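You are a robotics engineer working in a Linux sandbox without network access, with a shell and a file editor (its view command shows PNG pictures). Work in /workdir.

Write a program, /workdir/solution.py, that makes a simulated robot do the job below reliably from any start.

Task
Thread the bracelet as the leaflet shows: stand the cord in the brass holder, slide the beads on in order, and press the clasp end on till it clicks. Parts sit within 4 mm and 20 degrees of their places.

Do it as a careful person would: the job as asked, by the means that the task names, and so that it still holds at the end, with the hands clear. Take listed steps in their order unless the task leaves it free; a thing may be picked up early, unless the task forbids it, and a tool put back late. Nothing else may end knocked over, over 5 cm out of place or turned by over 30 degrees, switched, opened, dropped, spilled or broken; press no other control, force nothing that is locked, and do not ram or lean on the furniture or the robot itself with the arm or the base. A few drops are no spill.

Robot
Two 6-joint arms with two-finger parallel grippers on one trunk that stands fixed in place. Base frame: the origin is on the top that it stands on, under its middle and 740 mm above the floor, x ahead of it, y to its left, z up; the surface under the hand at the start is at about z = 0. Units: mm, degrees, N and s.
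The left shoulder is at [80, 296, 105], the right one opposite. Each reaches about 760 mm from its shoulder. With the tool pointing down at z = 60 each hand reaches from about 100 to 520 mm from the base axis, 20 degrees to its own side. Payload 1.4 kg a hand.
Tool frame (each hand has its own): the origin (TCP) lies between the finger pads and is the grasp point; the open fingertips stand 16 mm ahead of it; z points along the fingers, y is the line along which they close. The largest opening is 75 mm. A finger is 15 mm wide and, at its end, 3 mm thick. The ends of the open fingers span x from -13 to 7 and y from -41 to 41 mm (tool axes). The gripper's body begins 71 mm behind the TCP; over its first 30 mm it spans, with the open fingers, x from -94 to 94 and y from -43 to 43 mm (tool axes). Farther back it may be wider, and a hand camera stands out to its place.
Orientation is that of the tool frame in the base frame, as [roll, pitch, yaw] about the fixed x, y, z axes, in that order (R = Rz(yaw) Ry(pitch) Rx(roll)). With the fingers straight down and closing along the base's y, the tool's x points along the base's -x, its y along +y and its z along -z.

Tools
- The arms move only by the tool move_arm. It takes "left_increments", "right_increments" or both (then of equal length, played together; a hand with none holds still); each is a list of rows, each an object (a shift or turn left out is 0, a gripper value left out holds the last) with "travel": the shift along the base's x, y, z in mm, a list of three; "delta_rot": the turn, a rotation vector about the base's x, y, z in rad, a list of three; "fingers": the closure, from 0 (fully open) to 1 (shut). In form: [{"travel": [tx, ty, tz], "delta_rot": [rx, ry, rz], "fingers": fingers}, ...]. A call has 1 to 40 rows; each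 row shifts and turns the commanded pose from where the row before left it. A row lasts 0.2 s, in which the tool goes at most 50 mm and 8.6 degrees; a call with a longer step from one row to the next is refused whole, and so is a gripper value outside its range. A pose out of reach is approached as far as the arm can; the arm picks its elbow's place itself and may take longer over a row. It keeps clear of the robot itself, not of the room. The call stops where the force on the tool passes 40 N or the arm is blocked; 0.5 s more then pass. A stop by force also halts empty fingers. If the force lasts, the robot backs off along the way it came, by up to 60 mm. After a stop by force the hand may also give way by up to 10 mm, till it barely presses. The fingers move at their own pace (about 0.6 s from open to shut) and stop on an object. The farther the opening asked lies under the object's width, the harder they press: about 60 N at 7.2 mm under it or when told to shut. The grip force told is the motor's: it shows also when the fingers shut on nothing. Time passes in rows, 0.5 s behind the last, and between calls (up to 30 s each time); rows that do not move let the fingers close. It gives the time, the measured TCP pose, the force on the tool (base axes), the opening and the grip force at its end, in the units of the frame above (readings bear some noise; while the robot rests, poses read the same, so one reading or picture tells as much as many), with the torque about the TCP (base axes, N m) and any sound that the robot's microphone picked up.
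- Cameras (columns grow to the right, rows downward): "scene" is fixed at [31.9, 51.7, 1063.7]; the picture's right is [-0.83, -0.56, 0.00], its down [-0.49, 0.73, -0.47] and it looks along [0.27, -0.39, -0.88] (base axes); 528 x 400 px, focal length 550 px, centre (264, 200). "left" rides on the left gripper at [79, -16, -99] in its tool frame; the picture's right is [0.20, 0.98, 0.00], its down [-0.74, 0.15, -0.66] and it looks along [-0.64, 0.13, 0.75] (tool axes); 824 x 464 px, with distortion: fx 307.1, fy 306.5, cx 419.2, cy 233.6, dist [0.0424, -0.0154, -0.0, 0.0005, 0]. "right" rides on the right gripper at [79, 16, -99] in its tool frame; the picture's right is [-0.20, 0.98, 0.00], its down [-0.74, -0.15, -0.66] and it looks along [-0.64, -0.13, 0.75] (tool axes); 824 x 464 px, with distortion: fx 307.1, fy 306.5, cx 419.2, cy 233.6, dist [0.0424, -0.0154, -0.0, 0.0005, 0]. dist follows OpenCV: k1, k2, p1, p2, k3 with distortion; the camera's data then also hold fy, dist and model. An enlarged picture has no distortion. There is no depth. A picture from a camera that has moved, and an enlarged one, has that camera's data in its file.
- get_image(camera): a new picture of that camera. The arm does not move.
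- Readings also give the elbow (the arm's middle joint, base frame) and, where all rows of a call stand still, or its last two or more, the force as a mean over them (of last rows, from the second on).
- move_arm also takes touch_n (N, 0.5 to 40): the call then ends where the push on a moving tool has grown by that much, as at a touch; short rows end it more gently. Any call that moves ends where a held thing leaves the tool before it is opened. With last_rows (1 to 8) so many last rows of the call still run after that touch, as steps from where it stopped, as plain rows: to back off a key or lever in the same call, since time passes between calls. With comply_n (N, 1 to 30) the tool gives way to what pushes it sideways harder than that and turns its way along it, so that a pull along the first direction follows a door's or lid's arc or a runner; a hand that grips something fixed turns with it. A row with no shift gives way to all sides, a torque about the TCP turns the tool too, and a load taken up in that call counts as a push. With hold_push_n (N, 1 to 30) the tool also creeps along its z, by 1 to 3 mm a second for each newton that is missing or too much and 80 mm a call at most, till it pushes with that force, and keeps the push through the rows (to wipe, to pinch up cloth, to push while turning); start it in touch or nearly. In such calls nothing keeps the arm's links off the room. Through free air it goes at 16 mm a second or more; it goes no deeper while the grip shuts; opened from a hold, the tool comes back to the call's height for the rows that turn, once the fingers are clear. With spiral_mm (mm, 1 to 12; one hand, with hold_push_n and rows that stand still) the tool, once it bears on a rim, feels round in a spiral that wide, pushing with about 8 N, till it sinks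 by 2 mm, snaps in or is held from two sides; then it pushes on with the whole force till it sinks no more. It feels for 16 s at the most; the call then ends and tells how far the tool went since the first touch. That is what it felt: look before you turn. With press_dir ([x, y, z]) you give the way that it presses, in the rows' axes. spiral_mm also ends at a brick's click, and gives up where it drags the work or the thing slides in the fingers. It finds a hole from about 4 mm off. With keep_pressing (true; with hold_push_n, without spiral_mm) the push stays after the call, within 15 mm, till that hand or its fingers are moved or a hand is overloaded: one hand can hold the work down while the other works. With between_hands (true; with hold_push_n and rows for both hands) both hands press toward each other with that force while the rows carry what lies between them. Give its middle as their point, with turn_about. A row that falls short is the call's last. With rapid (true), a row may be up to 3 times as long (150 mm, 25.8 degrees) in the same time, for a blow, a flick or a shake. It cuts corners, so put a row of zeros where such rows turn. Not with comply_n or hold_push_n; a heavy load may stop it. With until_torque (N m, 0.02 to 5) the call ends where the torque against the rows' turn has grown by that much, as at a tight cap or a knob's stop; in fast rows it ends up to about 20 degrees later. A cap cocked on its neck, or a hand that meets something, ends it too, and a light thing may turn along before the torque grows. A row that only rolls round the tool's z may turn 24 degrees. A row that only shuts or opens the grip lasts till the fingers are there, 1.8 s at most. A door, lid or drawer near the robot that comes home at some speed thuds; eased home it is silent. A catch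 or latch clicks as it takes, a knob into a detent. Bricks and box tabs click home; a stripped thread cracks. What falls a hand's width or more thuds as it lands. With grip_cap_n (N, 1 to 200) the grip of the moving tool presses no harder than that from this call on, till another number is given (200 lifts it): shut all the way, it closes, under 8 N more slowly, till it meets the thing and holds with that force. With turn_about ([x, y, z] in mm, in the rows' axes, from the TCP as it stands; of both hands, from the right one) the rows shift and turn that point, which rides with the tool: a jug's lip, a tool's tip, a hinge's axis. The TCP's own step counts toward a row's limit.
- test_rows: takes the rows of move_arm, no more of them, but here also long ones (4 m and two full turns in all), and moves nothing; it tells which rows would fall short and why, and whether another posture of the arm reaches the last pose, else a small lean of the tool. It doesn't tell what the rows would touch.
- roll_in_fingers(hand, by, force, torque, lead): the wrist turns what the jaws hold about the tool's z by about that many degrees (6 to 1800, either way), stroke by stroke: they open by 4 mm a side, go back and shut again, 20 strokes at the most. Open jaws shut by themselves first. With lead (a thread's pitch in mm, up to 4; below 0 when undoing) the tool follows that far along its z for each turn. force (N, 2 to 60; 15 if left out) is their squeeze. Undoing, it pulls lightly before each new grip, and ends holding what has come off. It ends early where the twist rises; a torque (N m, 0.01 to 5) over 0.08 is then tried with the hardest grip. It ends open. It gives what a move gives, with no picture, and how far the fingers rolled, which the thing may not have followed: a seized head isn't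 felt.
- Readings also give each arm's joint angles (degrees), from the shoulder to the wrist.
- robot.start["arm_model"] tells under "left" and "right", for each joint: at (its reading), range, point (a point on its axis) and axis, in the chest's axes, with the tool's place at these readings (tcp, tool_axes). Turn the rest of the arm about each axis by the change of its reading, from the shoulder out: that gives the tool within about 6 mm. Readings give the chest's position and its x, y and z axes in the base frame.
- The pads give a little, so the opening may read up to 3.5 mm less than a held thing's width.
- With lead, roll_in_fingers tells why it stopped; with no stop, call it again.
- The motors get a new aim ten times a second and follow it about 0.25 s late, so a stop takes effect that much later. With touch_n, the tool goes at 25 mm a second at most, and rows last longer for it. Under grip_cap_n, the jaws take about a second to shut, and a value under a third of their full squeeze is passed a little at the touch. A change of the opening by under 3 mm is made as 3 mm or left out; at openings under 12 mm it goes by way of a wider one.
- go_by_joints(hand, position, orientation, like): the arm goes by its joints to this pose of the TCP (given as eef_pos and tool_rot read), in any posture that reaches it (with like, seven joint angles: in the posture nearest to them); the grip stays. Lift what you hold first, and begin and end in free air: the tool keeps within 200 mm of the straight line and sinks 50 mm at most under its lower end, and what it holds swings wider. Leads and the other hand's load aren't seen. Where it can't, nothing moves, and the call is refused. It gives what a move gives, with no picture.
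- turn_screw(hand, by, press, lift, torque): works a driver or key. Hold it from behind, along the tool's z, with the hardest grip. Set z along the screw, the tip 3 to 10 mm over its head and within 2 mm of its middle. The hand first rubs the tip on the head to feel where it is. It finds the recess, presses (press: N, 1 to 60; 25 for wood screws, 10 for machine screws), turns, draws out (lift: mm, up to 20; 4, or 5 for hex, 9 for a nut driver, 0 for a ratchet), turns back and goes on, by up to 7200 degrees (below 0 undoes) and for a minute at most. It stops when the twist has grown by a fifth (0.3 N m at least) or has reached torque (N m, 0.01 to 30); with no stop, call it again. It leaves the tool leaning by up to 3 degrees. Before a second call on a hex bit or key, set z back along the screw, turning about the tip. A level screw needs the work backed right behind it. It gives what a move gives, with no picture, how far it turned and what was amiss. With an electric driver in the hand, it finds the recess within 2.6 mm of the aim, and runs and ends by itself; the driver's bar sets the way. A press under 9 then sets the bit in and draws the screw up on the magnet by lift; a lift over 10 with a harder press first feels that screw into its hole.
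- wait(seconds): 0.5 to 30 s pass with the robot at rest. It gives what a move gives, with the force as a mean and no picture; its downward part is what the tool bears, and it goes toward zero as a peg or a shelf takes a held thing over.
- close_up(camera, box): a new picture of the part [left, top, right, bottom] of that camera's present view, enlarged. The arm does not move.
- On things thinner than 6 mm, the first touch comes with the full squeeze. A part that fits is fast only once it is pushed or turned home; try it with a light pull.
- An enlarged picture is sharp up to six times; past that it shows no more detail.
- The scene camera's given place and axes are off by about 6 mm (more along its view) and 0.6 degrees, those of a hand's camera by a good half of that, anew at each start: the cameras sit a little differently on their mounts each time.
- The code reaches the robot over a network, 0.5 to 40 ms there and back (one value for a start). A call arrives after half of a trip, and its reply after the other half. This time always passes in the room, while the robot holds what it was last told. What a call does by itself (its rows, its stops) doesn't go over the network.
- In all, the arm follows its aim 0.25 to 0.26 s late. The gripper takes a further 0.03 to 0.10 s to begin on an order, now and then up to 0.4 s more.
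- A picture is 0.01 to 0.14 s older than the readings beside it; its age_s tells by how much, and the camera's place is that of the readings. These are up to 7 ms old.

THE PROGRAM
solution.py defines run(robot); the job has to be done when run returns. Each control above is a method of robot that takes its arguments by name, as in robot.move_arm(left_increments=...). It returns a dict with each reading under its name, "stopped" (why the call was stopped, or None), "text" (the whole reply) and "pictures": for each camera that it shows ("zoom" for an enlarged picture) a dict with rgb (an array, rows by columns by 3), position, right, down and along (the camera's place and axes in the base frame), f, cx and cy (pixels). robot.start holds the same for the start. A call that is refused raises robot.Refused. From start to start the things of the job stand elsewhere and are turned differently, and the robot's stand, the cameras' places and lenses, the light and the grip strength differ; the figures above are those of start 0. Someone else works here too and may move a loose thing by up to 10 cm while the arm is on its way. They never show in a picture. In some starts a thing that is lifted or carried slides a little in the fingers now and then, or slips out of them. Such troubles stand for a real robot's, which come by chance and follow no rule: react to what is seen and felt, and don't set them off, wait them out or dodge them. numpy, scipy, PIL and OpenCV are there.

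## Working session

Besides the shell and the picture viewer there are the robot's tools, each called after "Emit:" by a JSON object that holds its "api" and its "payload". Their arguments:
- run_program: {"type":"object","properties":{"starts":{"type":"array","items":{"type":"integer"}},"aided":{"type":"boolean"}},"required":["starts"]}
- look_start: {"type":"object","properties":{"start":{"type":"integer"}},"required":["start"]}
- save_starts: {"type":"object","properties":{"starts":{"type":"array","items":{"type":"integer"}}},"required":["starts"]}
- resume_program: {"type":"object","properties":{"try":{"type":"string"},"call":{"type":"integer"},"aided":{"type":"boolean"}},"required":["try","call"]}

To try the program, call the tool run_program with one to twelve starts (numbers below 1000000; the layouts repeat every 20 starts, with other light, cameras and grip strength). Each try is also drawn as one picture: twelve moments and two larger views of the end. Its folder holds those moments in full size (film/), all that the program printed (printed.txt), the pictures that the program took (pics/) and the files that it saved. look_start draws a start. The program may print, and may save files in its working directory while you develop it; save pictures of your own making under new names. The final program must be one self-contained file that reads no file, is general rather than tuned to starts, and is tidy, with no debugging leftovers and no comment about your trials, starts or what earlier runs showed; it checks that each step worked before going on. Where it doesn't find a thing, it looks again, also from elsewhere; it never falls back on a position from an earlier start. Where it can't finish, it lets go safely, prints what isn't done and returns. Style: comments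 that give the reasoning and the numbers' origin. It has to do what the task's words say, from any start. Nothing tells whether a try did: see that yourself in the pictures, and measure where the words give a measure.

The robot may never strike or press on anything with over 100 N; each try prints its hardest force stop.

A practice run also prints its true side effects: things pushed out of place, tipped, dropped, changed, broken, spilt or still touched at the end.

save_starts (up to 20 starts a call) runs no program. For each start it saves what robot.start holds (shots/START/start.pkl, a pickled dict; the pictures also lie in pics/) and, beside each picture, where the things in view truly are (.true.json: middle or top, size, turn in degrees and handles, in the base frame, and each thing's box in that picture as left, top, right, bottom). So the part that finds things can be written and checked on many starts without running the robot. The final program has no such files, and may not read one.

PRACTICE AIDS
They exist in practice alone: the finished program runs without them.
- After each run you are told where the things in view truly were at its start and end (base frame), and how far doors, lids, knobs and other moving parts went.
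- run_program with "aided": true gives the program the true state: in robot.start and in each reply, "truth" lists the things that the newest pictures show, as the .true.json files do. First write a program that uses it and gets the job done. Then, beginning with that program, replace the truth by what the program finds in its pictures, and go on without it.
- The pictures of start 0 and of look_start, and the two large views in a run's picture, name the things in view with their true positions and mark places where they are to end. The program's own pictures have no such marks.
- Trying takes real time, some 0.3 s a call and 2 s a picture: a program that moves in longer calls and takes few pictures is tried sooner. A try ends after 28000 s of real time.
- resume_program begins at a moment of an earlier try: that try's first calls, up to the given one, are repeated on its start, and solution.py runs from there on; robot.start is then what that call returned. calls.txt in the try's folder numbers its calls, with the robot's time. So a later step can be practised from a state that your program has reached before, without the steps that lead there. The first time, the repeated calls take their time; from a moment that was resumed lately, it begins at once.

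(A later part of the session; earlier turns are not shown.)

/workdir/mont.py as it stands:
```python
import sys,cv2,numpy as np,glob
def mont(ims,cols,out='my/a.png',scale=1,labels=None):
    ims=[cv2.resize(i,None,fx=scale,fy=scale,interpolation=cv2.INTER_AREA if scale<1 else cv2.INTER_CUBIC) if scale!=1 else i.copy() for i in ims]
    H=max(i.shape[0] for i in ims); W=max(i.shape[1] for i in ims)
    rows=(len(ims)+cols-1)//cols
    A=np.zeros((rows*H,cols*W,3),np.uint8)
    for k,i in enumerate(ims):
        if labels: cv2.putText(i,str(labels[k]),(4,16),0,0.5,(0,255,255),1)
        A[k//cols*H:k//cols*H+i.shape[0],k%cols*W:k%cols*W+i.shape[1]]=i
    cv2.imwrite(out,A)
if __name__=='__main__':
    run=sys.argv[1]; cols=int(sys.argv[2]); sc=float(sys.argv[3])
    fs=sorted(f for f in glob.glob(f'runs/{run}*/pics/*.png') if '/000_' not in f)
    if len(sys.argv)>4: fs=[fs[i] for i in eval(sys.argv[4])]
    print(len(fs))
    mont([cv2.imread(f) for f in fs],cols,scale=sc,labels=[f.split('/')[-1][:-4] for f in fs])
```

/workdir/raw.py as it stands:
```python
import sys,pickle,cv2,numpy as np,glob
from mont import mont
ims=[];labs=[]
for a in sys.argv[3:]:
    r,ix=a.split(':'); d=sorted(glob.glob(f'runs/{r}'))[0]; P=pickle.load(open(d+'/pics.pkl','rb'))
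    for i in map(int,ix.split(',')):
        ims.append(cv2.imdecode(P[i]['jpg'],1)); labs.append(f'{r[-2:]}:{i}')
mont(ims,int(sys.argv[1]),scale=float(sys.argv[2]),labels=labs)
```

Emit:
{"api": "run_program", "payload": {"starts": [85,86,91,92,93,94,95,96,97,98,99,102]}}

```text
start 85: the program ran to its end; ended at 986 s after 1138 calls; force stops 0; side effects: none; picture: runs/035_start85/film.png
truly, at the start (base frame, mm): silver ribbed spacer middle [270.0, -9.0, 9.0], turned -96.0 degrees; teal ceramic bead middle [218.0, -345.0, 11.0], turned -69.0 degrees; gold barrel bead middle [225.0, 2.0, 10.0], turned -125.0 degrees; red ceramic bead middle [257.0, -321.0, 11.0], turned -40.0 degrees; crystal barrel middle [203.0, -83.0, 14.0], turned -92.0 degrees; red ceramic bead middle [172.0, -270.0, 11.0], turned -61.0 degrees; gold barrel bead middle [248.0, -95.0, 10.0], turned -104.0 degrees; teal ceramic bead middle [234.0, -283.0, 11.0], turned -77.0 degrees; silver ribbed spacer middle [214.0, -40.0, 9.0], turned -88.0 degrees; brown bracelet cord middle [473.0, -137.0, 104.0], turned -107.0 degrees; silver clasp end middle [211.0, -246.0, 12.0], turned -58.0 degrees; oak spacer tube middle [425.0, 175.0, 60.0], turned -90.0 degrees; spring comb middle [367.0, 175.0, 60.0], turned -90.0 degrees; plain loom side middle [432.0, 380.0, 6.0], turned -90.0 degrees; bolted loom side middle [317.0, 380.0, 61.0], turned -90.0 degrees; warp roller middle [309.0, 175.0, 72.0], turned -90.0 degrees
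truly, at the end (base frame, mm): silver ribbed spacer middle [376.0, -200.0, 140.0], turned -88.0 degrees; teal ceramic bead middle [377.0, -200.0, 48.0], turned -108.0 degrees; gold barrel bead middle [377.0, -200.0, 117.0], turned 90.0 degrees; red ceramic bead middle [377.0, -199.0, 105.0], turned -86.0 degrees; crystal barrel middle [377.0, -200.0, 89.0], turned -90.0 degrees; red ceramic bead middle [377.0, -200.0, 72.0], turned -87.0 degrees; gold barrel bead middle [376.0, -200.0, 60.0], turned -89.0 degrees; teal ceramic bead middle [376.0, -200.0, 129.0], turned 87.0 degrees; silver ribbed spacer middle [376.0, -199.0, 38.0], turned -89.0 degrees; brown bracelet cord middle [377.0, -200.0, 112.0], turned -90.0 degrees; silver clasp end middle [439.0, -391.0, 8.0], turned 109.0 degrees; oak spacer tube middle [425.0, 175.0, 60.0], turned -90.0 degrees; spring comb middle [367.0, 175.0, 60.0], turned -90.0 degrees; plain loom side middle [432.0, 380.0, 6.0], turned -90.0 degrees; bolted loom side middle [317.0, 380.0, 61.0], turned -90.0 degrees; warp roller middle [309.0, 175.0, 72.0], turned -90.0 degrees
Stopped: the clasp end did not click on. Not done: press the clasp end home
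calls 1138 pics 109 t 986 cpu 64 tries ++++++++++ []

start 86: the program ran to its end; ended at 787 s after 766 calls; force stops 0; side effects: none; picture: runs/035_start86/film.png
truly, at the start (base frame, mm): silver ribbed spacer middle [157.0, 38.0, 9.0], turned -68.0 degrees; teal ceramic bead middle [260.0, -295.0, 11.0], turned -107.0 degrees; gold barrel bead middle [112.0, 28.0, 10.0], turned -97.0 degrees; red ceramic bead middle [306.0, -299.0, 11.0], turned -78.0 degrees; crystal barrel middle [132.0, -58.0, 14.0], turned -64.0 degrees; red ceramic bead middle [269.0, -207.0, 11.0], turned -99.0 degrees; gold barrel bead middle [176.0, -48.0, 10.0], turned -76.0 degrees; teal ceramic bead middle [310.0, -256.0, 11.0], turned -115.0 degrees; silver ribbed spacer middle [122.0, -15.0, 9.0], turned -60.0 degrees; brown bracelet cord middle [301.0, 87.0, 104.0], turned -80.0 degrees; silver clasp end middle [315.0, -212.0, 12.0], turned -96.0 degrees; oak spacer tube middle [325.0, 275.0, 60.0], turned -90.0 degrees; spring comb middle [267.0, 275.0, 60.0], turned -90.0 degrees; black ratchet disc middle [332.0, 202.0, 5.0], turned -90.0 degrees; ceramic bead tray middle [288.0, -253.0, 7.0], turned -96.0 degrees; oak parts rack middle [267.0, 275.0, 18.0], turned -90.0 degrees
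truly, at the end (base frame, mm): silver ribbed spacer middle [277.0, -100.0, 38.0], turned 89.0 degrees; teal ceramic bead middle [277.0, -100.0, 48.0], turned -92.0 degrees; gold barrel bead middle [277.0, -100.0, 117.0], turned -90.0 degrees; red ceramic bead middle [277.0, -101.0, 72.0], turned -104.0 degrees; crystal barrel middle [278.0, -100.0, 89.0], turned -92.0 degrees; red ceramic bead middle [277.0, -100.0, 105.0], turned -90.0 degrees; gold barrel bead middle [276.0, -100.0, 60.0], turned -87.0 degrees; teal ceramic bead middle [276.0, -100.0, 129.0], turned -90.0 degrees; silver ribbed spacer middle [276.0, -100.0, 140.0], turned -90.0 degrees; brown bracelet cord middle [277.0, -100.0, 112.0], turned -90.0 degrees; silver clasp end middle [277.0, -100.0, 207.0], turned -88.0 degrees; oak spacer tube middle [325.0, 275.0, 60.0], turned -90.0 degrees; spring comb middle [267.0, 275.0, 60.0], turned -90.0 degrees; black ratchet disc middle [332.0, 202.0, 5.0], turned -90.0 degrees; oak parts rack middle [267.0, 275.0, 18.0], turned -90.0 degrees; red roller knob middle [267.0, 202.0, 10.0], turned -90.0 degrees
The bracelet is threaded and its clasp end has clicked.
calls 766 pics 100 t 787 cpu 61 tries -++--++++++++ []

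start 91: the program ran to its end; ended at 711 s after 751 calls; force stops 0; side effects: none; picture: runs/035_start91/film.png
truly, at the start (base frame, mm): silver ribbed spacer middle [282.0, -18.0, 9.0], turned -66.0 degrees; teal ceramic bead middle [218.0, -314.0, 11.0], turned -102.0 degrees; gold barrel bead middle [237.0, -31.0, 10.0], turned -95.0 degrees; red ceramic bead middle [264.0, -314.0, 11.0], turned -73.0 degrees; crystal barrel middle [261.0, -116.0, 14.0], turned -62.0 degrees; red ceramic bead middle [219.0, -226.0, 11.0], turned -94.0 degrees; gold barrel bead middle [305.0, -103.0, 10.0], turned -74.0 degrees; teal ceramic bead middle [265.0, -270.0, 11.0], turned -110.0 degrees; silver ribbed spacer middle [249.0, -73.0, 9.0], turned -58.0 degrees; brown bracelet cord middle [415.0, -100.0, 104.0], turned -113.0 degrees; silver clasp end middle [265.0, -226.0, 12.0], turned -91.0 degrees; spring comb middle [367.0, 175.0, 60.0], turned -90.0 degrees; oak spacer tube middle [425.0, 175.0, 60.0], turned -90.0 degrees; plain loom side middle [432.0, 380.0, 6.0], turned -90.0 degrees; bolted loom side middle [317.0, 380.0, 61.0], turned -90.0 degrees; oak parts rack middle [367.0, 175.0, 18.0], turned -90.0 degrees
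truly, at the end (base frame, mm): silver ribbed spacer middle [377.0, -199.0, 38.0], turned -89.0 degrees; teal ceramic bead middle [376.0, -200.0, 48.0], turned -94.0 degrees; gold barrel bead middle [376.0, -200.0, 60.0], turned -90.0 degrees; red ceramic bead middle [377.0, -200.0, 105.0], turned -105.0 degrees; crystal barrel middle [376.0, -199.0, 89.0], turned -89.0 degrees; red ceramic bead middle [378.0, -200.0, 72.0], turned -99.0 degrees; gold barrel bead middle [377.0, -200.0, 117.0], turned -87.0 degrees; teal ceramic bead middle [377.0, -200.0, 129.0], turned -95.0 degrees; silver ribbed spacer middle [378.0, -199.0, 140.0], turned -94.0 degrees; brown bracelet cord middle [377.0, -200.0, 112.0], turned -90.0 degrees; silver clasp end middle [377.0, -200.0, 207.0], turned -89.0 degrees; spring comb middle [367.0, 175.0, 60.0], turned -90.0 degrees; oak spacer tube middle [425.0, 175.0, 60.0], turned -90.0 degrees; plain loom side middle [432.0, 380.0, 6.0], turned -90.0 degrees; bolted loom side middle [317.0, 380.0, 61.0], turned -90.0 degrees; warp roller middle [309.0, 175.0, 72.0], turned -90.0 degrees
The bracelet is threaded and its clasp end has clicked.
calls 751 pics 98 t 711 cpu 58 tries ++++++++++ []

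start 92: the program ran to its end; ended at 948 s after 968 calls; force stops 0; side effects: none; picture: runs/035_start92/film.png
truly, at the start (base frame, mm): silver ribbed spacer middle [229.0, 75.0, 9.0], turned -50.0 degrees; teal ceramic bead middle [251.0, -250.0, 11.0], turned -98.0 degrees; gold barrel bead middle [189.0, 51.0, 10.0], turned -79.0 degrees; red ceramic bead middle [297.0, -248.0, 11.0], turned -69.0 degrees; crystal barrel middle [235.0, -24.0, 14.0], turned -46.0 degrees; red ceramic bead middle [246.0, -163.0, 11.0], turned -90.0 degrees; gold barrel bead middle [274.0, -1.0, 10.0], turned -58.0 degrees; teal ceramic bead middle [294.0, -204.0, 11.0], turned -106.0 degrees; silver ribbed spacer middle [212.0, 13.0, 9.0], turned -42.0 degrees; brown bracelet cord middle [388.0, 75.0, 104.0], turned -90.0 degrees; silver clasp end middle [292.0, -160.0, 12.0], turned -87.0 degrees; oak spacer tube middle [425.0, 275.0, 60.0], turned -90.0 degrees; spring comb middle [367.0, 275.0, 60.0], turned -90.0 degrees; warp roller middle [309.0, 275.0, 72.0], turned -90.0 degrees; oak parts rack middle [367.0, 275.0, 18.0], turned -90.0 degrees; red roller knob middle [367.0, 202.0, 10.0], turned -90.0 degrees
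truly, at the end (base frame, mm): silver ribbed spacer middle [376.0, -100.0, 38.0], turned -84.0 degrees; teal ceramic bead middle [377.0, -100.0, 48.0], turned -94.0 degrees; gold barrel bead middle [376.0, -100.0, 117.0], turned -91.0 degrees; red ceramic bead middle [378.0, -100.0, 72.0], turned -90.0 degrees; crystal barrel middle [377.0, -100.0, 89.0], turned -93.0 degrees; red ceramic bead middle [377.0, -100.0, 105.0], turned -91.0 degrees; gold barrel bead middle [378.0, -99.0, 60.0], turned -101.0 degrees; teal ceramic bead middle [377.0, -99.0, 129.0], turned -83.0 degrees; silver ribbed spacer middle [378.0, -100.0, 140.0], turned -93.0 degrees; brown bracelet cord middle [377.0, -100.0, 112.0], turned -91.0 degrees; silver clasp end middle [377.0, -100.0, 207.0], turned -90.0 degrees; oak spacer tube middle [425.0, 275.0, 60.0], turned -90.0 degrees; spring comb middle [367.0, 275.0, 60.0], turned -90.0 degrees; warp roller middle [309.0, 275.0, 72.0], turned -90.0 degrees; oak parts rack middle [367.0, 275.0, 18.0], turned -90.0 degrees; red roller knob middle [367.0, 202.0, 10.0], turned -90.0 degrees
The bracelet is threaded and its clasp end has clicked.
calls 968 pics 112 t 948 cpu 66 tries ---------++++++++--++ []

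start 93: the program ran to its end; ended at 816 s after 877 calls; force stops 0; side effects: none; picture: runs/035_start93/film.png
truly, at the start (base frame, mm): silver ribbed spacer middle [278.0, 16.0, 9.0], turned -85.0 degrees; teal ceramic bead middle [209.0, -412.0, 11.0], turned -103.0 degrees; gold barrel bead middle [232.0, 19.0, 10.0], turned -114.0 degrees; red ceramic bead middle [255.0, -414.0, 11.0], turned -74.0 degrees; crystal barrel middle [226.0, -69.0, 14.0], turned -81.0 degrees; red ceramic bead middle [212.0, -324.0, 11.0], turned -95.0 degrees; gold barrel bead middle [272.0, -72.0, 10.0], turned -93.0 degrees; teal ceramic bead middle [257.0, -370.0, 11.0], turned -111.0 degrees; silver ribbed spacer middle [229.0, -25.0, 9.0], turned -77.0 degrees; brown bracelet cord middle [433.0, -96.0, 104.0], turned -90.0 degrees; silver clasp end middle [258.0, -326.0, 12.0], turned -92.0 degrees; oak spacer tube middle [425.0, 175.0, 60.0], turned -90.0 degrees; spring comb middle [367.0, 175.0, 60.0], turned -90.0 degrees; plain loom side middle [432.0, 380.0, 6.0], turned -90.0 degrees; bolted loom side middle [317.0, 380.0, 61.0], turned -90.0 degrees; oak parts rack middle [367.0, 175.0, 18.0], turned -90.0 degrees
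truly, at the end (base frame, mm): silver ribbed spacer middle [377.0, -200.0, 38.0], turned -88.0 degrees; teal ceramic bead middle [376.0, -201.0, 48.0], turned -104.0 degrees; gold barrel bead middle [377.0, -200.0, 117.0], turned 81.0 degrees; red ceramic bead middle [377.0, -200.0, 72.0], turned -87.0 degrees; crystal barrel middle [378.0, -200.0, 89.0], turned -81.0 degrees; red ceramic bead middle [377.0, -200.0, 105.0], turned -82.0 degrees; gold barrel bead middle [377.0, -200.0, 60.0], turned -89.0 degrees; teal ceramic bead middle [377.0, -200.0, 129.0], turned -77.0 degrees; silver ribbed spacer middle [376.0, -200.0, 140.0], turned -90.0 degrees; brown bracelet cord middle [377.0, -200.0, 112.0], turned -88.0 degrees; silver clasp end middle [377.0, -200.0, 207.0], turned -75.0 degrees; oak spacer tube middle [425.0, 175.0, 60.0], turned -90.0 degrees; spring comb middle [367.0, 175.0, 60.0], turned -90.0 degrees; plain loom side middle [432.0, 380.0, 6.0], turned -90.0 degrees; bolted loom side middle [317.0, 380.0, 61.0], turned -90.0 degrees; warp roller middle [309.0, 175.0, 72.0], turned -90.0 degrees
The bracelet is threaded and its clasp end has clicked.
calls 877 pics 100 t 816 cpu 58 tries -++++++++-++ []

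start 94: the program ran to its end; ended at 694 s after 651 calls; force stops 0; side effects: none; picture: runs/035_start94/film.png
truly, at the start (base frame, mm): silver ribbed spacer middle [231.0, -13.0, 9.0], turned -58.0 degrees; teal ceramic bead middle [323.0, -455.0, 11.0], turned -62.0 degrees; gold barrel bead middle [189.0, -31.0, 10.0], turned -87.0 degrees; red ceramic bead middle [359.0, -426.0, 11.0], turned -33.0 degrees; crystal barrel middle [223.0, -112.0, 14.0], turned -54.0 degrees; red ceramic bead middle [268.0, -387.0, 11.0], turned -54.0 degrees; gold barrel bead middle [265.0, -94.0, 10.0], turned -66.0 degrees; teal ceramic bead middle [331.0, -392.0, 11.0], turned -70.0 degrees; silver ribbed spacer middle [206.0, -71.0, 9.0], turned -50.0 degrees; brown bracelet cord middle [394.0, -19.0, 104.0], turned -108.0 degrees; silver clasp end middle [304.0, -358.0, 12.0], turned -51.0 degrees; spring comb middle [367.0, 175.0, 60.0], turned -90.0 degrees; oak spacer tube middle [425.0, 175.0, 60.0], turned -90.0 degrees; plain loom side middle [432.0, 380.0, 6.0], turned -90.0 degrees; bolted loom side middle [317.0, 380.0, 61.0], turned -90.0 degrees; oak parts rack middle [367.0, 175.0, 18.0], turned -90.0 degrees
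truly, at the end (base frame, mm): silver ribbed spacer middle [378.0, -200.0, 140.0], turned -88.0 degrees; teal ceramic bead middle [376.0, -200.0, 48.0], turned -94.0 degrees; gold barrel bead middle [377.0, -199.0, 60.0], turned -86.0 degrees; red ceramic bead middle [377.0, -201.0, 105.0], turned 111.0 degrees; crystal barrel middle [377.0, -201.0, 89.0], turned -91.0 degrees; red ceramic bead middle [377.0, -199.0, 72.0], turned -87.0 degrees; gold barrel bead middle [376.0, -201.0, 117.0], turned -96.0 degrees; teal ceramic bead middle [377.0, -201.0, 129.0], turned -90.0 degrees; silver ribbed spacer middle [377.0, -199.0, 38.0], turned -90.0 degrees; brown bracelet cord middle [377.0, -200.0, 112.0], turned -90.0 degrees; silver clasp end middle [377.0, -200.0, 207.0], turned -90.0 degrees; spring comb middle [367.0, 175.0, 60.0], turned -90.0 degrees; oak spacer tube middle [425.0, 175.0, 60.0], turned -90.0 degrees; plain loom side middle [432.0, 380.0, 6.0], turned -90.0 degrees; bolted loom side middle [317.0, 380.0, 61.0], turned -90.0 degrees; warp roller middle [309.0, 175.0, 72.0], turned -90.0 degrees
The bracelet is threaded and its clasp end has clicked.
calls 651 pics 97 t 694 cpu 65 tries ++++++++++ []

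start 95: the program ran to its end; ended at 763 s after 719 calls; force stops 0; side effects: none; picture: runs/035_start95/film.png
truly, at the start (base frame, mm): teal ceramic bead middle [403.0, -473.0, 11.0], turned -80.0 degrees; gold barrel bead middle [153.0, -80.0, 10.0], turned -73.0 degrees; red ceramic bead middle [446.0, -456.0, 11.0], turned -51.0 degrees; crystal barrel middle [206.0, -150.0, 14.0], turned -40.0 degrees; red ceramic bead middle [372.0, -391.0, 11.0], turned -72.0 degrees; gold barrel bead middle [243.0, -122.0, 10.0], turned -52.0 degrees; teal ceramic bead middle [430.0, -415.0, 11.0], turned -88.0 degrees; silver ribbed spacer middle [179.0, -115.0, 9.0], turned -36.0 degrees; brown bracelet cord middle [430.0, -92.0, 104.0], turned -80.0 degrees; silver clasp end middle [415.0, -374.0, 12.0], turned -69.0 degrees; oak spacer tube middle [425.0, 175.0, 60.0], turned -90.0 degrees; spring comb middle [367.0, 175.0, 60.0], turned -90.0 degrees; plain loom side middle [432.0, 380.0, 6.0], turned -90.0 degrees; bolted loom side middle [317.0, 380.0, 61.0], turned -90.0 degrees; warp roller middle [309.0, 175.0, 72.0], turned -90.0 degrees; oak parts rack middle [367.0, 175.0, 18.0], turned -90.0 degrees
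truly, at the end (base frame, mm): silver ribbed spacer middle [376.0, -200.0, 140.0], turned -91.0 degrees; teal ceramic bead middle [377.0, -199.0, 129.0], turned -79.0 degrees; gold barrel bead middle [377.0, -200.0, 60.0], turned -104.0 degrees; red ceramic bead middle [378.0, -201.0, 105.0], turned -86.0 degrees; crystal barrel middle [376.0, -199.0, 89.0], turned -78.0 degrees; red ceramic bead middle [377.0, -200.0, 72.0], turned -97.0 degrees; gold barrel bead middle [377.0, -199.0, 117.0], turned -81.0 degrees; teal ceramic bead middle [376.0, -200.0, 48.0], turned -92.0 degrees; silver ribbed spacer middle [376.0, -200.0, 38.0], turned -90.0 degrees; brown bracelet cord middle [377.0, -200.0, 112.0], turned -90.0 degrees; silver clasp end middle [377.0, -200.0, 207.0], turned -90.0 degrees; oak spacer tube middle [425.0, 175.0, 60.0], turned -90.0 degrees; spring comb middle [367.0, 175.0, 60.0], turned -90.0 degrees; plain loom side middle [432.0, 380.0, 6.0], turned -90.0 degrees; bolted loom side middle [317.0, 380.0, 61.0], turned -90.0 degrees; warp roller middle [309.0, 175.0, 72.0], turned -90.0 degrees
The bracelet is threaded and its clasp end has clicked.
calls 719 pics 100 t 763 cpu 59 tries +++++-++--+++ []

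start 96: the program ran to its end; ended at 779 s after 707 calls; force stops 0; side effects: none; picture: runs/035_start96/film.png
truly, at the start (base frame, mm): silver ribbed spacer middle [230.0, 124.0, 9.0], turned -64.0 degrees; teal ceramic bead middle [323.0, -344.0, 11.0], turned -87.0 degrees; gold barrel bead middle [186.0, 111.0, 10.0], turned -93.0 degrees; red ceramic bead middle [367.0, -333.0, 11.0], turned -58.0 degrees; crystal barrel middle [212.0, 26.0, 14.0], turned -60.0 degrees; red ceramic bead middle [301.0, -259.0, 11.0], turned -79.0 degrees; gold barrel bead middle [256.0, 40.0, 10.0], turned -72.0 degrees; teal ceramic bead middle [356.0, -290.0, 11.0], turned -95.0 degrees; silver ribbed spacer middle [199.0, 69.0, 9.0], turned -56.0 degrees; brown bracelet cord middle [356.0, 22.0, 104.0], turned -75.0 degrees; silver clasp end middle [346.0, -248.0, 12.0], turned -76.0 degrees; oak spacer tube middle [325.0, 275.0, 60.0], turned -90.0 degrees; ceramic bead tray middle [334.0, -296.0, 7.0], turned -76.0 degrees; blue ceramic bead middle [312.0, -301.0, 11.0], turned -83.0 degrees; spring comb middle [267.0, 275.0, 60.0], turned -90.0 degrees; black ratchet disc middle [332.0, 202.0, 5.0], turned -90.0 degrees
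truly, at the end (base frame, mm): silver ribbed spacer middle [277.0, -101.0, 140.0], turned -89.0 degrees; teal ceramic bead middle [276.0, -100.0, 48.0], turned -80.0 degrees; gold barrel bead middle [278.0, -100.0, 60.0], turned -90.0 degrees; red ceramic bead middle [278.0, -100.0, 105.0], turned -83.0 degrees; crystal barrel middle [276.0, -100.0, 89.0], turned -92.0 degrees; red ceramic bead middle [278.0, -100.0, 72.0], turned -90.0 degrees; gold barrel bead middle [276.0, -99.0, 117.0], turned -80.0 degrees; teal ceramic bead middle [276.0, -100.0, 129.0], turned -84.0 degrees; silver ribbed spacer middle [277.0, -99.0, 38.0], turned -100.0 degrees; brown bracelet cord middle [277.0, -100.0, 112.0], turned -90.0 degrees; silver clasp end middle [277.0, -100.0, 207.0], turned -89.0 degrees; oak spacer tube middle [325.0, 275.0, 60.0], turned -90.0 degrees; spring comb middle [267.0, 275.0, 60.0], turned -90.0 degrees; black ratchet disc middle [332.0, 202.0, 5.0], turned -90.0 degrees; oak parts rack middle [267.0, 275.0, 18.0], turned -90.0 degrees; red roller knob middle [267.0, 202.0, 10.0], turned -90.0 degrees
The bracelet is threaded and its clasp end has clicked.
calls 707 pics 98 t 779 cpu 63 tries --+-+++++++++ []

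start 97: the program ran to its end; ended at 800 s after 780 calls; force stops 0; side effects: none; picture: runs/035_start97/film.png
truly, at the start (base frame, mm): silver ribbed spacer middle [230.0, -59.0, 9.0], turned -46.0 degrees; teal ceramic bead middle [275.0, -422.0, 11.0], turned -110.0 degrees; gold barrel bead middle [192.0, -86.0, 10.0], turned -75.0 degrees; red ceramic bead middle [320.0, -429.0, 11.0], turned -81.0 degrees; crystal barrel middle [243.0, -158.0, 14.0], turned -42.0 degrees; gold barrel bead middle [280.0, -131.0, 10.0], turned -54.0 degrees; teal ceramic bead middle [327.0, -386.0, 11.0], turned -118.0 degrees; silver ribbed spacer middle [217.0, -122.0, 9.0], turned -38.0 degrees; brown bracelet cord middle [440.0, -63.0, 104.0], turned -63.0 degrees; silver clasp end middle [335.0, -342.0, 12.0], turned -99.0 degrees; spring comb middle [367.0, 175.0, 60.0], turned -90.0 degrees; oak spacer tube middle [425.0, 175.0, 60.0], turned -90.0 degrees; plain loom side middle [432.0, 380.0, 6.0], turned -90.0 degrees; bolted loom side middle [317.0, 380.0, 61.0], turned -90.0 degrees; warp roller middle [309.0, 175.0, 72.0], turned -90.0 degrees; oak parts rack middle [367.0, 175.0, 18.0], turned -90.0 degrees
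truly, at the end (base frame, mm): silver ribbed spacer middle [377.0, -199.0, 38.0], turned -91.0 degrees; teal ceramic bead middle [377.0, -200.0, 48.0], turned -91.0 degrees; gold barrel bead middle [377.0, -199.0, 117.0], turned -88.0 degrees; red ceramic bead middle [377.0, -200.0, 105.0], turned -88.0 degrees; crystal barrel middle [376.0, -200.0, 89.0], turned -90.0 degrees; red ceramic bead middle [376.0, -200.0, 72.0], turned -90.0 degrees; gold barrel bead middle [377.0, -200.0, 60.0], turned -77.0 degrees; teal ceramic bead middle [378.0, -200.0, 129.0], turned -87.0 degrees; silver ribbed spacer middle [376.0, -200.0, 140.0], turned -89.0 degrees; brown bracelet cord middle [377.0, -200.0, 112.0], turned -90.0 degrees; silver clasp end middle [377.0, -200.0, 207.0], turned -91.0 degrees; spring comb middle [367.0, 175.0, 60.0], turned -90.0 degrees; oak spacer tube middle [425.0, 175.0, 60.0], turned -90.0 degrees; plain loom side middle [432.0, 380.0, 6.0], turned -90.0 degrees; bolted loom side middle [317.0, 380.0, 61.0], turned -90.0 degrees; warp roller middle [309.0, 175.0, 72.0], turned -90.0 degrees
The bracelet is threaded and its clasp end has clicked.
calls 780 pics 104 t 800 cpu 59 tries ++++++++----++ []

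start 98: the program ran to its end; ended at 729 s after 842 calls; force stops 0; side effects: none; picture: runs/035_start98/film.png
truly, at the start (base frame, mm): silver ribbed spacer middle [257.0, -33.0, 9.0], turned -74.0 degrees; teal ceramic bead middle [225.0, -345.0, 11.0], turned -97.0 degrees; gold barrel bead middle [211.0, -39.0, 10.0], turned -103.0 degrees; red ceramic bead middle [271.0, -342.0, 11.0], turned -68.0 degrees; crystal barrel middle [222.0, -126.0, 14.0], turned -70.0 degrees; red ceramic bead middle [219.0, -257.0, 11.0], turned -89.0 degrees; gold barrel bead middle [268.0, -120.0, 10.0], turned -82.0 degrees; teal ceramic bead middle [268.0, -298.0, 11.0], turned -105.0 degrees; silver ribbed spacer middle [216.0, -83.0, 9.0], turned -66.0 degrees; brown bracelet cord middle [366.0, -81.0, 104.0], turned -91.0 degrees; silver clasp end middle [264.0, -254.0, 12.0], turned -86.0 degrees; oak spacer tube middle [425.0, 175.0, 60.0], turned -90.0 degrees; spring comb middle [367.0, 175.0, 60.0], turned -90.0 degrees; plain loom side middle [432.0, 380.0, 6.0], turned -90.0 degrees; bolted loom side middle [317.0, 380.0, 61.0], turned -90.0 degrees; oak parts rack middle [367.0, 175.0, 18.0], turned -90.0 degrees
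truly, at the end (base frame, mm): silver ribbed spacer middle [376.0, -200.0, 38.0], turned -95.0 degrees; teal ceramic bead middle [376.0, -200.0, 129.0], turned -93.0 degrees; gold barrel bead middle [378.0, -200.0, 60.0], turned -88.0 degrees; red ceramic bead middle [378.0, -199.0, 105.0], turned -110.0 degrees; crystal barrel middle [378.0, -200.0, 89.0], turned -91.0 degrees; red ceramic bead middle [377.0, -200.0, 72.0], turned -74.0 degrees; gold barrel bead middle [376.0, -200.0, 117.0], turned -80.0 degrees; teal ceramic bead middle [376.0, -199.0, 48.0], turned -85.0 degrees; silver ribbed spacer middle [376.0, -199.0, 140.0], turned -89.0 degrees; brown bracelet cord middle [377.0, -200.0, 112.0], turned -90.0 degrees; silver clasp end middle [377.0, -200.0, 207.0], turned -73.0 degrees; oak spacer tube middle [425.0, 175.0, 60.0], turned -90.0 degrees; spring comb middle [367.0, 175.0, 60.0], turned -90.0 degrees; plain loom side middle [432.0, 380.0, 6.0], turned -90.0 degrees; warp roller middle [309.0, 175.0, 72.0], turned -90.0 degrees; bolted loom side middle [317.0, 380.0, 61.0], turned -90.0 degrees
The bracelet is threaded and its clasp end has clicked.
calls 842 pics 100 t 729 cpu 57 tries ---++++++++++ []

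start 99: the program ran to its end; ended at 749 s after 716 calls; force stops 0; side effects: none; picture: runs/035_start99/film.png
truly, at the start (base frame, mm): silver ribbed spacer middle [193.0, 32.0, 9.0], turned -67.0 degrees; teal ceramic bead middle [250.0, -408.0, 11.0], turned -66.0 degrees; gold barrel bead middle [148.0, 21.0, 10.0], turned -96.0 degrees; red ceramic bead middle [288.0, -382.0, 11.0], turned -37.0 degrees; crystal barrel middle [169.0, -64.0, 14.0], turned -63.0 degrees; red ceramic bead middle [199.0, -336.0, 11.0], turned -58.0 degrees; gold barrel bead middle [213.0, -53.0, 10.0], turned -75.0 degrees; teal ceramic bead middle [262.0, -346.0, 11.0], turned -74.0 degrees; silver ribbed spacer middle [158.0, -21.0, 9.0], turned -59.0 degrees; brown bracelet cord middle [351.0, -11.0, 104.0], turned -64.0 degrees; silver clasp end middle [237.0, -310.0, 12.0], turned -55.0 degrees; oak spacer tube middle [375.0, 225.0, 60.0], turned -90.0 degrees; spring comb middle [317.0, 225.0, 60.0], turned -90.0 degrees; oak parts rack middle [317.0, 225.0, 18.0], turned -90.0 degrees; warp roller middle [259.0, 225.0, 72.0], turned -90.0 degrees; plain loom side middle [382.0, 430.0, 6.0], turned -90.0 degrees
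truly, at the end (base frame, mm): silver ribbed spacer middle [327.0, -150.0, 38.0], turned -96.0 degrees; teal ceramic bead middle [328.0, -150.0, 48.0], turned -89.0 degrees; gold barrel bead middle [327.0, -149.0, 60.0], turned -90.0 degrees; red ceramic bead middle [327.0, -149.0, 72.0], turned -103.0 degrees; crystal barrel middle [326.0, -149.0, 89.0], turned -79.0 degrees; red ceramic bead middle [326.0, -150.0, 105.0], turned -90.0 degrees; gold barrel bead middle [327.0, -149.0, 117.0], turned -86.0 degrees; teal ceramic bead middle [327.0, -149.0, 129.0], turned -87.0 degrees; silver ribbed spacer middle [326.0, -149.0, 140.0], turned -91.0 degrees; brown bracelet cord middle [327.0, -150.0, 112.0], turned -90.0 degrees; silver clasp end middle [327.0, -150.0, 207.0], turned -91.0 degrees; oak spacer tube middle [375.0, 225.0, 60.0], turned -90.0 degrees; spring comb middle [317.0, 225.0, 60.0], turned -90.0 degrees; oak parts rack middle [317.0, 225.0, 18.0], turned -90.0 degrees; warp roller middle [259.0, 225.0, 72.0], turned -90.0 degrees; plain loom side middle [382.0, 430.0, 6.0], turned -90.0 degrees
The bracelet is threaded and its clasp end has clicked.
calls 716 pics 100 t 749 cpu 58 tries --++-++++++++ []

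start 102: the program ran to its end; ended at 748 s after 723 calls; force stops 0; side effects: none; picture: runs/035_start102/film.png
truly, at the start (base frame, mm): silver ribbed spacer middle [263.0, -32.0, 9.0], turned -55.0 degrees; teal ceramic bead middle [329.0, -470.0, 11.0], turned -94.0 degrees; gold barrel bead middle [222.0, -52.0, 10.0], turned -84.0 degrees; red ceramic bead middle [375.0, -465.0, 11.0], turned -65.0 degrees; crystal barrel middle [261.0, -131.0, 14.0], turned -51.0 degrees; red ceramic bead middle [318.0, -383.0, 11.0], turned -86.0 degrees; gold barrel bead middle [302.0, -111.0, 10.0], turned -63.0 degrees; teal ceramic bead middle [369.0, -421.0, 11.0], turned -102.0 degrees; silver ribbed spacer middle [242.0, -92.0, 9.0], turned -47.0 degrees; brown bracelet cord middle [482.0, -96.0, 104.0], turned -95.0 degrees; silver clasp end middle [364.0, -378.0, 12.0], turned -83.0 degrees; oak spacer tube middle [425.0, 175.0, 60.0], turned -90.0 degrees; spring comb middle [367.0, 175.0, 60.0], turned -90.0 degrees; plain loom side middle [432.0, 380.0, 6.0], turned -90.0 degrees; bolted loom side middle [317.0, 380.0, 61.0], turned -90.0 degrees; warp roller middle [309.0, 175.0, 72.0], turned -90.0 degrees
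truly, at the end (base frame, mm): silver ribbed spacer middle [377.0, -201.0, 38.0], turned -107.0 degrees; teal ceramic bead middle [377.0, -199.0, 48.0], turned -99.0 degrees; gold barrel bead middle [377.0, -201.0, 60.0], turned -90.0 degrees; red ceramic bead middle [378.0, -200.0, 105.0], turned 99.0 degrees; crystal barrel middle [376.0, -200.0, 89.0], turned -89.0 degrees; red ceramic bead middle [376.0, -200.0, 72.0], turned -95.0 degrees; gold barrel bead middle [378.0, -200.0, 117.0], turned -89.0 degrees; teal ceramic bead middle [378.0, -201.0, 129.0], turned -82.0 degrees; silver ribbed spacer middle [376.0, -200.0, 140.0], turned -88.0 degrees; brown bracelet cord middle [377.0, -200.0, 112.0], turned -90.0 degrees; silver clasp end middle [377.0, -200.0, 207.0], turned -91.0 degrees; oak spacer tube middle [425.0, 175.0, 60.0], turned -90.0 degrees; spring comb middle [367.0, 175.0, 60.0], turned -90.0 degrees; plain loom side middle [432.0, 380.0, 6.0], turned -90.0 degrees; bolted loom side middle [317.0, 380.0, 61.0], turned -90.0 degrees; warp roller middle [309.0, 175.0, 72.0], turned -90.0 degrees
The bracelet is threaded and its clasp end has clicked.
calls 723 pics 104 t 748 cpu 60 tries ++++++++-++ []
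```

```bash
cd /workdir; n=$(grep -n "thread(clasp)" runs/035_start85/trace.txt | cut -d: -f1); tail -n +$n runs/035_start85/trace.txt | grep -vE '~frame|\? short|= False' | cut -c1-170 | awk '/onto_cord/{f=1} f' | head -120
```

```text
  onto_cord(clasp,<[ 1.7 -0.  11.7] y-90 t28.2>)
      .958 t789.5 n6 [ 9.1  5.6 14.8] -> [284.8, -200.3, 79.9] F [-0.8, -0.5, -0.4] w 14.4  
    travel(<[ 284.8 -200.2   85.5] y177 t27.7>) = True
      .960 t792.3 n11 [ 15.   -0.7 133.3] -> [301.1, -201.6, 213.9] F [-1.6, -1.0, -0.6] w 14.4  
    travel(<[ 299.8 -200.9  220.5] y177 t27.7>) = True
      .961 t793.8 n5 [74.9 -1.6 21.7] -> [377.4, -202.5, 233.5] F [-1.8, -1.0, -2.2] w 14.4  
    go(<[ 376.  -203.2  243.1] y177 t28.2>) = None
      ~ clasp 0.98 <[ 1.1  0.2 11.7] y-90 t29.4> d [-0.7  0.2  0.1]
      ~ clasp 0.97 <[ 1.1  0.2 11.7] y-90 t29.4> d [-0.4  0.2  0.3]
      ~ clasp 0.39 <[-2.  -0.1  9.1] y-90 t37.8> d [ 0.  -0.1 -0. ]
      ~ clasp 0.46 <[ 0.1  0.4 11.3] y-90 t8.0> d [-0.1  0.4  0.6]
    in_hand(v105,clasp,<[ 1.7 -0.  11.7] y-90 t28.2>) = <[ 1.1  0.2 11.7] y-90 t29.4>
      ~ TIP 0.98 <[ 380.5 -204.1  208.8] y-93 t0.6> d [ 0.5  0.1 -0.5]
    see_tip(v105,10,14) = True
    creep [-2.7 -1.2 -5.7] -> [0.3 0.1 0.8] in 7 
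      ~ clasp 0.98 <[ 1.3  0.2 11.5] y-90 t29.5> d [ 0.2  0.2 -0.2]
      ~ clasp 0.98 <[ 1.3  0.2 11.5] y-90 t29.5> d [ 0.2  0.2 -0.2]
      ~ clasp 0.58 <[ 2.6 -0.2 13.2] y-89 t59.3> d [-0.  -0.2  0.5]
      ~ clasp 0.50 <[-1.3 -0.1  9.6] y-90 t21.3> d [ 0.4 -0.1 -0.1]
    in_hand(v106,clasp,<[ 1.1  0.2 11.7] y-90 t29.4>) = <[ 1.3  0.2 11.5] y-90 t29.5>
      ~ TIP 0.96 <[ 380.2 -204.4  209.1] y-93 t1.0> d [0.2 0.  0. ]
    see_tip(v106,10,14) = True
    creep [ 0.9 -0.1 -5.6] -> [ 0.1  0.2 -0.6] in 6 
      .977 t807.7 n2 [ 0.  0. -3.] -> [375.4, -204.7, 220.4] F [0.5, 1.0, 1.2] w 14.4  
      .978 t808.7 n2 [ 0.  0. -3.] -> [375.2, -204.2, 218.7] F [0.7, 0.8, 0.7] w 14.4  
      .979 t809.6 n2 [ 0.  0. -3.] -> [374.4, -203.4, 213.2] F [0.5, -0.2, 1.0] w 14.4  
    lower(9.10) = 8.30
    AIM -1.2 got -1.3 hit
  = True
  lower(0) = 0
  .980 t810.6 n1 [0. 0. 0.] -> [374.0, -204.3, 213.3] F [1.64, 0.82, 1.16] w 50.4  
  .981 t811.7 n3 [-49.9   2.4   0. ] -> [325.5, -201.9, 215.5] F [3.5, 0.5, 2.3] w 50.4  
    .982 t812.9 n3 [-25.7   1.   -2.4] -> [299.6, -200.8, 212.0] F [0.0, -0.2, 1.1] w 50.4  
  go(<[ 299.8 -200.9  220.5] y177 t27.7>) = None
      see_shaft(v107) = [-0.2 -4.   0. ]
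    bare_down_to() = 205.12
    stack 145.24
  is_on(clasp) = True
close_clasp()
    .984 t815.1 n8 [77.4 -3.   9.6] -> [374.7, -203.9, 219.5] F [-1.0, -0.3, -0.4] w 50.4  
  go(<[ 376.3 -204.2  229. ] y177 t28.0>) = None
  see_shaft(v108) = [ -0.9 -20.    0. ]
  creep [  1.2 -19.9  -5.8] -> [ 0.6 -0.5 -4.3] in 22 
  press([ 2.2  0.  12.3])
    .1008 t837.4 n2 [0. 0. 0.] -> [374.5, -209.3, 219.1] F [0.64, 7.56, 0.91] w 14.0  
    .1009 t838.5 n3 [-5.4 -2.  -8.6] -> [374.5, -209.3, 218.7] F [-0.28, 6.7, 3.2] w 14.0  
    .1010 t839.7 n3 [-4.7 -1.7 -6.8] -> [374.7, -209.2, 218.5] F [-0.7, 7.01, 5.08] w 14.0  
    .1011 t840.8 n3 [-5.  -1.8 -6.5] -> [374.0, -209.5, 217.3] F [-0.73, 6.62, 7.41] w 14.0  
    .1012 t842.0 n3 [-4.7 -1.6 -6.2] -> [373.6, -209.7, 216.6] F [-0.9, 6.67, 10.6] w 14.0  
    .1013 t843.1 n3 [-4.6 -1.6 -5.9] -> [373.2, -209.9, 216.2] F [-0.71, 6.86, 12.61] w 14.0  
    .1014 t844.3 n3 [-4.5 -1.5 -5.6] -> [372.8, -209.9, 215.9] F [-0.56, 7.12, 14.89] w 14.0  
    .1015 t845.4 n3 [-4.3 -1.5 -5.3] -> [372.8, -210.2, 215.2] F [-1.2, 7.68, 17.67] w 14.0  
    .1016 t846.6 n3 [-4.4 -1.3 -5. ] -> [373.4, -210.1, 211.8] F [-1.65, 6.48, 18.46] w 14.0  
    .1017 t847.7 n3 [-4.9 -1.4 -4.7] -> [372.7, -210.2, 210.3] F [-0.71, 6.67, 21.09] w 14.0  
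    .1018 t848.9 n3 [-4.6 -1.4 -4.4] -> [372.6, -210.3, 210.0] F [-1.29, 6.62, 22.73] w 14.0  
    .1019 t850.0 n3 [-4.6 -1.3 -4.1] -> [372.6, -210.3, 209.9] F [-3.21, 6.63, 23.36] w 14.0  
    .1020 t851.2 n3 [-4.6 -1.3 -3.8] -> [372.7, -210.4, 209.2] F [-2.12, 7.63, 26.99] w 14.0  
    .1021 t852.3 n3 [-4.7 -1.3 -3.5] -> [372.7, -210.5, 208.8] F [-1.86, 6.6, 29.96] w 14.0  
    .1022 t853.5 n3 [-4.7 -1.2 -3.2] -> [372.6, -210.7, 208.2] F [-2.85, 6.49, 29.53] w 14.0  
    .1023 t854.6 n3 [-4.7 -1.1 -2.9] -> [372.9, -210.6, 207.7] F [-2.59, 5.65, 31.14] w 14.0  
    .1024 t858.4 n16 [70.3 22.1 76.7] -> [374.8, -208.7, 219.4] F [-2.0, 7.4, -0.2] w 14.0  
    .1025 t859.3 n1 [0. 0. 0.] -> [374.0, -217.9, 218.2] F [-1.56, 4.48, -1.18] w 36.4  
      .1026 t860.3 n2 [ 0.5 -6.6  5.6] -> [373.8, -219.6, 221.0] F [-2.4, 5.3, -1.6] w 36.4  
    go(<[ 374.5 -224.5  231.3] y177 t29.2>) = None
    .1037 t870.7 n2 [-0.5 -0.6 -2. ] -> [376.3, -262.2, 222.3] F [1.2, -0.5, 1.7] w 36.0 thud 
    creep [ 0.7 -5.1 -3.2] -> [1.6 2.6 1.4] in 30 
    .1057 t890.4 n2 [0. 0. 0.] -> [383.4, -206.8, 218.3] F [-1.38, -1.34, -0.59] w 0.0  
    .1058 t891.6 n3 [-4.5 -0.6 -7.9] -> [385.0, -204.8, 212.7] F [-0.25, -0.77, 0.5] w 0.0  
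    .1059 t892.7 n3 [-4.9 -1.7 -6.4] -> [386.2, -204.3, 209.5] F [1.92, -0.05, 3.2] w 0.0  
    .1060 t893.9 n3 [-5.7 -2.1 -6.1] -> [386.3, -205.0, 208.8] F [2.91, 0.97, 5.71] w 0.0  
    .1061 t895.0 n3 [-5.9 -1.7 -5.9] -> [386.3, -204.5, 207.5] F [2.28, -0.52, 4.73] w 0.0  
    .1062 t896.2 n3 [-6.  -2.  -5.7] -> [386.5, -205.1, 205.1] F [2.95, -0.41, 6.71] w 0.0  
    .1063 t897.3 n3 [-6.3 -1.7 -5.4] -> [387.0, -205.0, 202.5] F [4.96, 0.27, 7.31] w 0.0  
    .1064 t898.5 n3 [-6.7 -1.8 -5.2] -> [388.4, -205.6, 199.2] F [5.96, 0.49, 8.51] w 0.0  
    .1065 t899.6 n3 [-7.6 -1.5 -5. ] -> [390.1, -205.8, 194.8] F [6.36, 0.56, 8.68] w 0.0  
    .1066 t900.8 n3 [-8.7 -1.4 -4.7] -> [390.0, -206.0, 194.4] F [8.49, 1.21, 12.9] w 0.0  
    .1067 t901.9 n3 [-8.7 -1.3 -4.5] -> [389.9, -206.2, 194.2] F [7.57, 0.27, 12.85] w 0.0  
    .1068 t903.1 n3 [-8.7 -1.2 -4.2] -> [389.7, -206.5, 194.0] F [7.89, 0.37, 15.18] w 0.0  
    .1069 t904.2 n3 [-8.6 -1.  -4. ] -> [388.5, -206.8, 191.9] F [8.51, -0.43, 17.64] w 0.0  
    .1070 t905.4 n3 [-8.  -0.9 -3.8] -> [388.3, -206.9, 191.6] F [10.03, -1.3, 20.64] w 0.0  
    .1071 t906.5 n3 [-7.9 -0.8 -3.5] -> [388.0, -207.0, 191.5] F [10.67, -0.73, 23.86] w 0.0  
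    .1072 t907.7 n3 [-7.7 -0.8 -3.3] -> [388.3, -207.1, 188.9] F [12.15, -0.88, 24.35] w 0.0  
    .1073 t911.4 n16 [105.9  20.3  75.6] -> [388.2, -204.5, 213.8] F [-2.2, -1.3, -2.6] w 0.0  
    .1074 t912.4 n1 [0. 0. 0.] -> [387.2, -203.9, 213.9] F [0.41, -0.08, -0.28] w 36.0  
      .1075 t913.5 n3 [-12.7 -20.6   9.9] -> [373.8, -223.6, 224.7] F [0.2, 0.3, 0.2] w 36.0  
    go(<[ 374.5 -224.5  231.3] y177 t29.2>) = None
    creep [ 0.7 -0.9 -6.9] -> [ 0.3 -0.1 -0.2] in 6 
    .1082 t920.4 n2 [0. 0. 0.] -> [374.1, -224.2, 217.5] F [0.22, -0.2, 0.13] w 0.0  
    .1083 t921.5 n3 [-5.3 -1.3 -8.1] -> [370.0, -225.5, 212.1] F [-0.2, 0.11, 0.85] w 0.0  
    .1084 t922.7 n3 [-2.1 -0.4 -6.5] -> [368.1, -225.5, 205.0] F [0.48, 0.24, 0.92] w 0.0  
    .1085 t923.8 n3 [-1.1 -0.4 -6.3] -> [366.8, -225.5, 196.9] F [0.26, -0.09, 0.84] w 0.0  
    .1086 t925.0 n3 [-0.5 -0.4 -6.1] -> [366.4, -225.7, 190.4] F [1.64, 0.62, 0.71] w 0.0  
    .1087 t926.1 n3 [-0.4 -0.3 -5.8] -> [366.7, -225.7, 185.2] F [1.65, -0.16, 1.58] w 0.0  
    .1088 t927.3 n3 [-0.7 -0.4 -5.5] -> [365.3, -226.7, 180.3] F [1.87, 0.45, 1.72] w 0.0  
    .1089 t928.4 n3 [ 0.1  0.2 -5.2] -> [364.9, -226.0, 175.0] F [1.53, 0.26, 1.51] w 0.0  
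    .1090 t929.6 n3 [ 0.2 -0.2 -4.9] -> [364.8, -226.0, 170.0] F [1.95, -0.09, 1.42] w 0.0  
    .1091 t930.7 n3 [ 0.2 -0.2 -4.7] -> [364.5, -225.6, 164.8] F [1.27, -0.05, 1.1] w 0.0  
    .1092 t931.9 n3 [ 0.3 -0.5 -4.4] -> [365.5, -226.1, 161.1] F [0.04, 0.21, 0.63] w 0.0  
    .1093 t933.0 n3 [-0.3 -0.2 -4.1] -> [365.3, -226.7, 156.9] F [1.02, 0.48, 0.36] w 0.0  
    .1094 t934.2 n3 [-0.3  0.1 -3.8] -> [364.5, -227.2, 153.0] F [1.61, 0.48, 0.83] w 0.0  
    .1095 t935.3 n3 [ 0.2  0.4 -3.5] -> [364.5, -226.6, 149.1] F [1.11, 0.72, 0.74] w 0.0  
    .1096 t936.5 n3 [ 0.1  0.1 -3.2] -> [365.0, -226.0, 146.3] F [0.14, 0.1, 0.45] w 0.0  
    .1097 t937.6 n3 [-0.2 -0.3 -2.9] -> [364.8, -226.6, 143.6] F [1.15, 0.68, 0.93] w 0.0  
    .1098 t941.4 n16 [ 9.6  3.8 75. ] -> [373.0, -223.2, 216.9] F [-0.3, -0.4, -0.6] w 0.0  
    .1099 t942.5 n1 [0. 0. 0.] -> [372.9, -225.0, 217.1] F [0.18, 0.08, -0.01] w 36.0  
      .1100 t943.5 n2 [1.6 0.5 6.7] -> [375.1, -223.4, 222.8] F [-0.8, -1.1, -0.8] w 36.0  
    go(<[ 374.5 -224.5  231.3] y177 t29.2>) = None
    creep [-0.7 -1.1 -5. ] -> [-0.3  0.2  0.2] in 6 
    .1107 t950.3 n2 [0. 0. 0.] -> [374.7, -224.5, 217.7] F [-0.03, 0.29, -0.18] w 0.0  
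    .1108 t951.5 n3 [-5.4 -1.4 -8.3] -> [369.4, -226.6, 212.2] F [0.01, 0.68, -0.05] w 0.0  
    .1109 t952.6 n3 [-1.5  0.  -6.7] -> [367.6, -226.3, 204.9] F [0.84, 0.06, 0.76] w 0.0  
    .1110 t953.8 n3 [-0.6 -0.2 -6.4] -> [368.0, -226.5, 195.8] F [1.0, 0.54, 0.32] w 0.0  
    .1111 t954.9 n3 [-1.  -0.1 -6.1] -> [367.1, -226.2, 190.4] F [1.93, -0.12, 1.27] w 0.0  
    .1112 t956.1 n3 [-0.6 -0.3 -5.9] -> [366.6, -226.3, 184.7] F [1.29, 0.17, 1.08] w 0.0  
    .1113 t957.2 n3 [-0.4 -0.3 -5.6] -> [366.1, -228.3, 178.8] F [2.15, 1.11, 1.68] w 0.0  
    .1114 t958.4 n3 [-0.2  0.9 -5.3] -> [366.4, -227.9, 174.7] F [1.37, 0.15, 1.19] w 0.0  
    .1115 t959.5 n3 [-0.5  0.7 -5. ] -> [366.3, -227.5, 169.4] F [1.45, -0.36, 0.85] w 0.0  
    .1116 t960.7 n3 [-0.5  0.4 -4.7] -> [365.6, -226.9, 163.5] F [2.24, 0.25, 1.21] w 0.0  
    .1117 t961.8 n3 [-0.1  0.  -4.4] -> [364.2, -226.6, 160.0] F [1.3, 0.02, 0.46] w 0.0  
    .1118 t963.0 n3 [ 0.6 -0.2 -4.1] -> [364.5, -226.6, 158.0] F [0.11, -0.41, 0.29] w 0.0  
```

```bash
cd /workdir; python raw.py 2 0.7 '035_start85:107,108' '035_start86:98' '035_start92:110'; grep -h see_shaft runs/0[23]*/trace.txt | sed 's/.*= //' | tr -d '[]' | awk '{v=$2; if (v<0) v=-v; h[int(v/2)*2]++} END{for(k in h) print k, h[k]}' | sort -n | tr '\n' ';'; echo; for d in runs/0[23]*; do [ -f $d/trace.txt ] && grep -A4 close_clasp $d/trace.txt | grep see_shaft | sed 's/.*= //' | tr -d '[]' | awk '{printf "%s ",$2}'; done
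```

```text
0 235;2 177;4 162;6 47;8 11;20 1;
1.5 -0.5 -0. -0.5 -1. -1. -0. -0.5 -0. -0. -1. -1. -1. 0.5 -0.5 -1. -2. -0.5 -0.5 -0. -0.5 -0.5 0.5 -0. -0. -0.5 -0.5 0.5 -0. -1. -0.5 -0. -1. -0.5 -0. 0.5 -2. -0.5 0.5 -0.5 -0. -20. -1. -0.5 -0.5 -1. -0.5 -0. -0. -0. -0. -0. 
```

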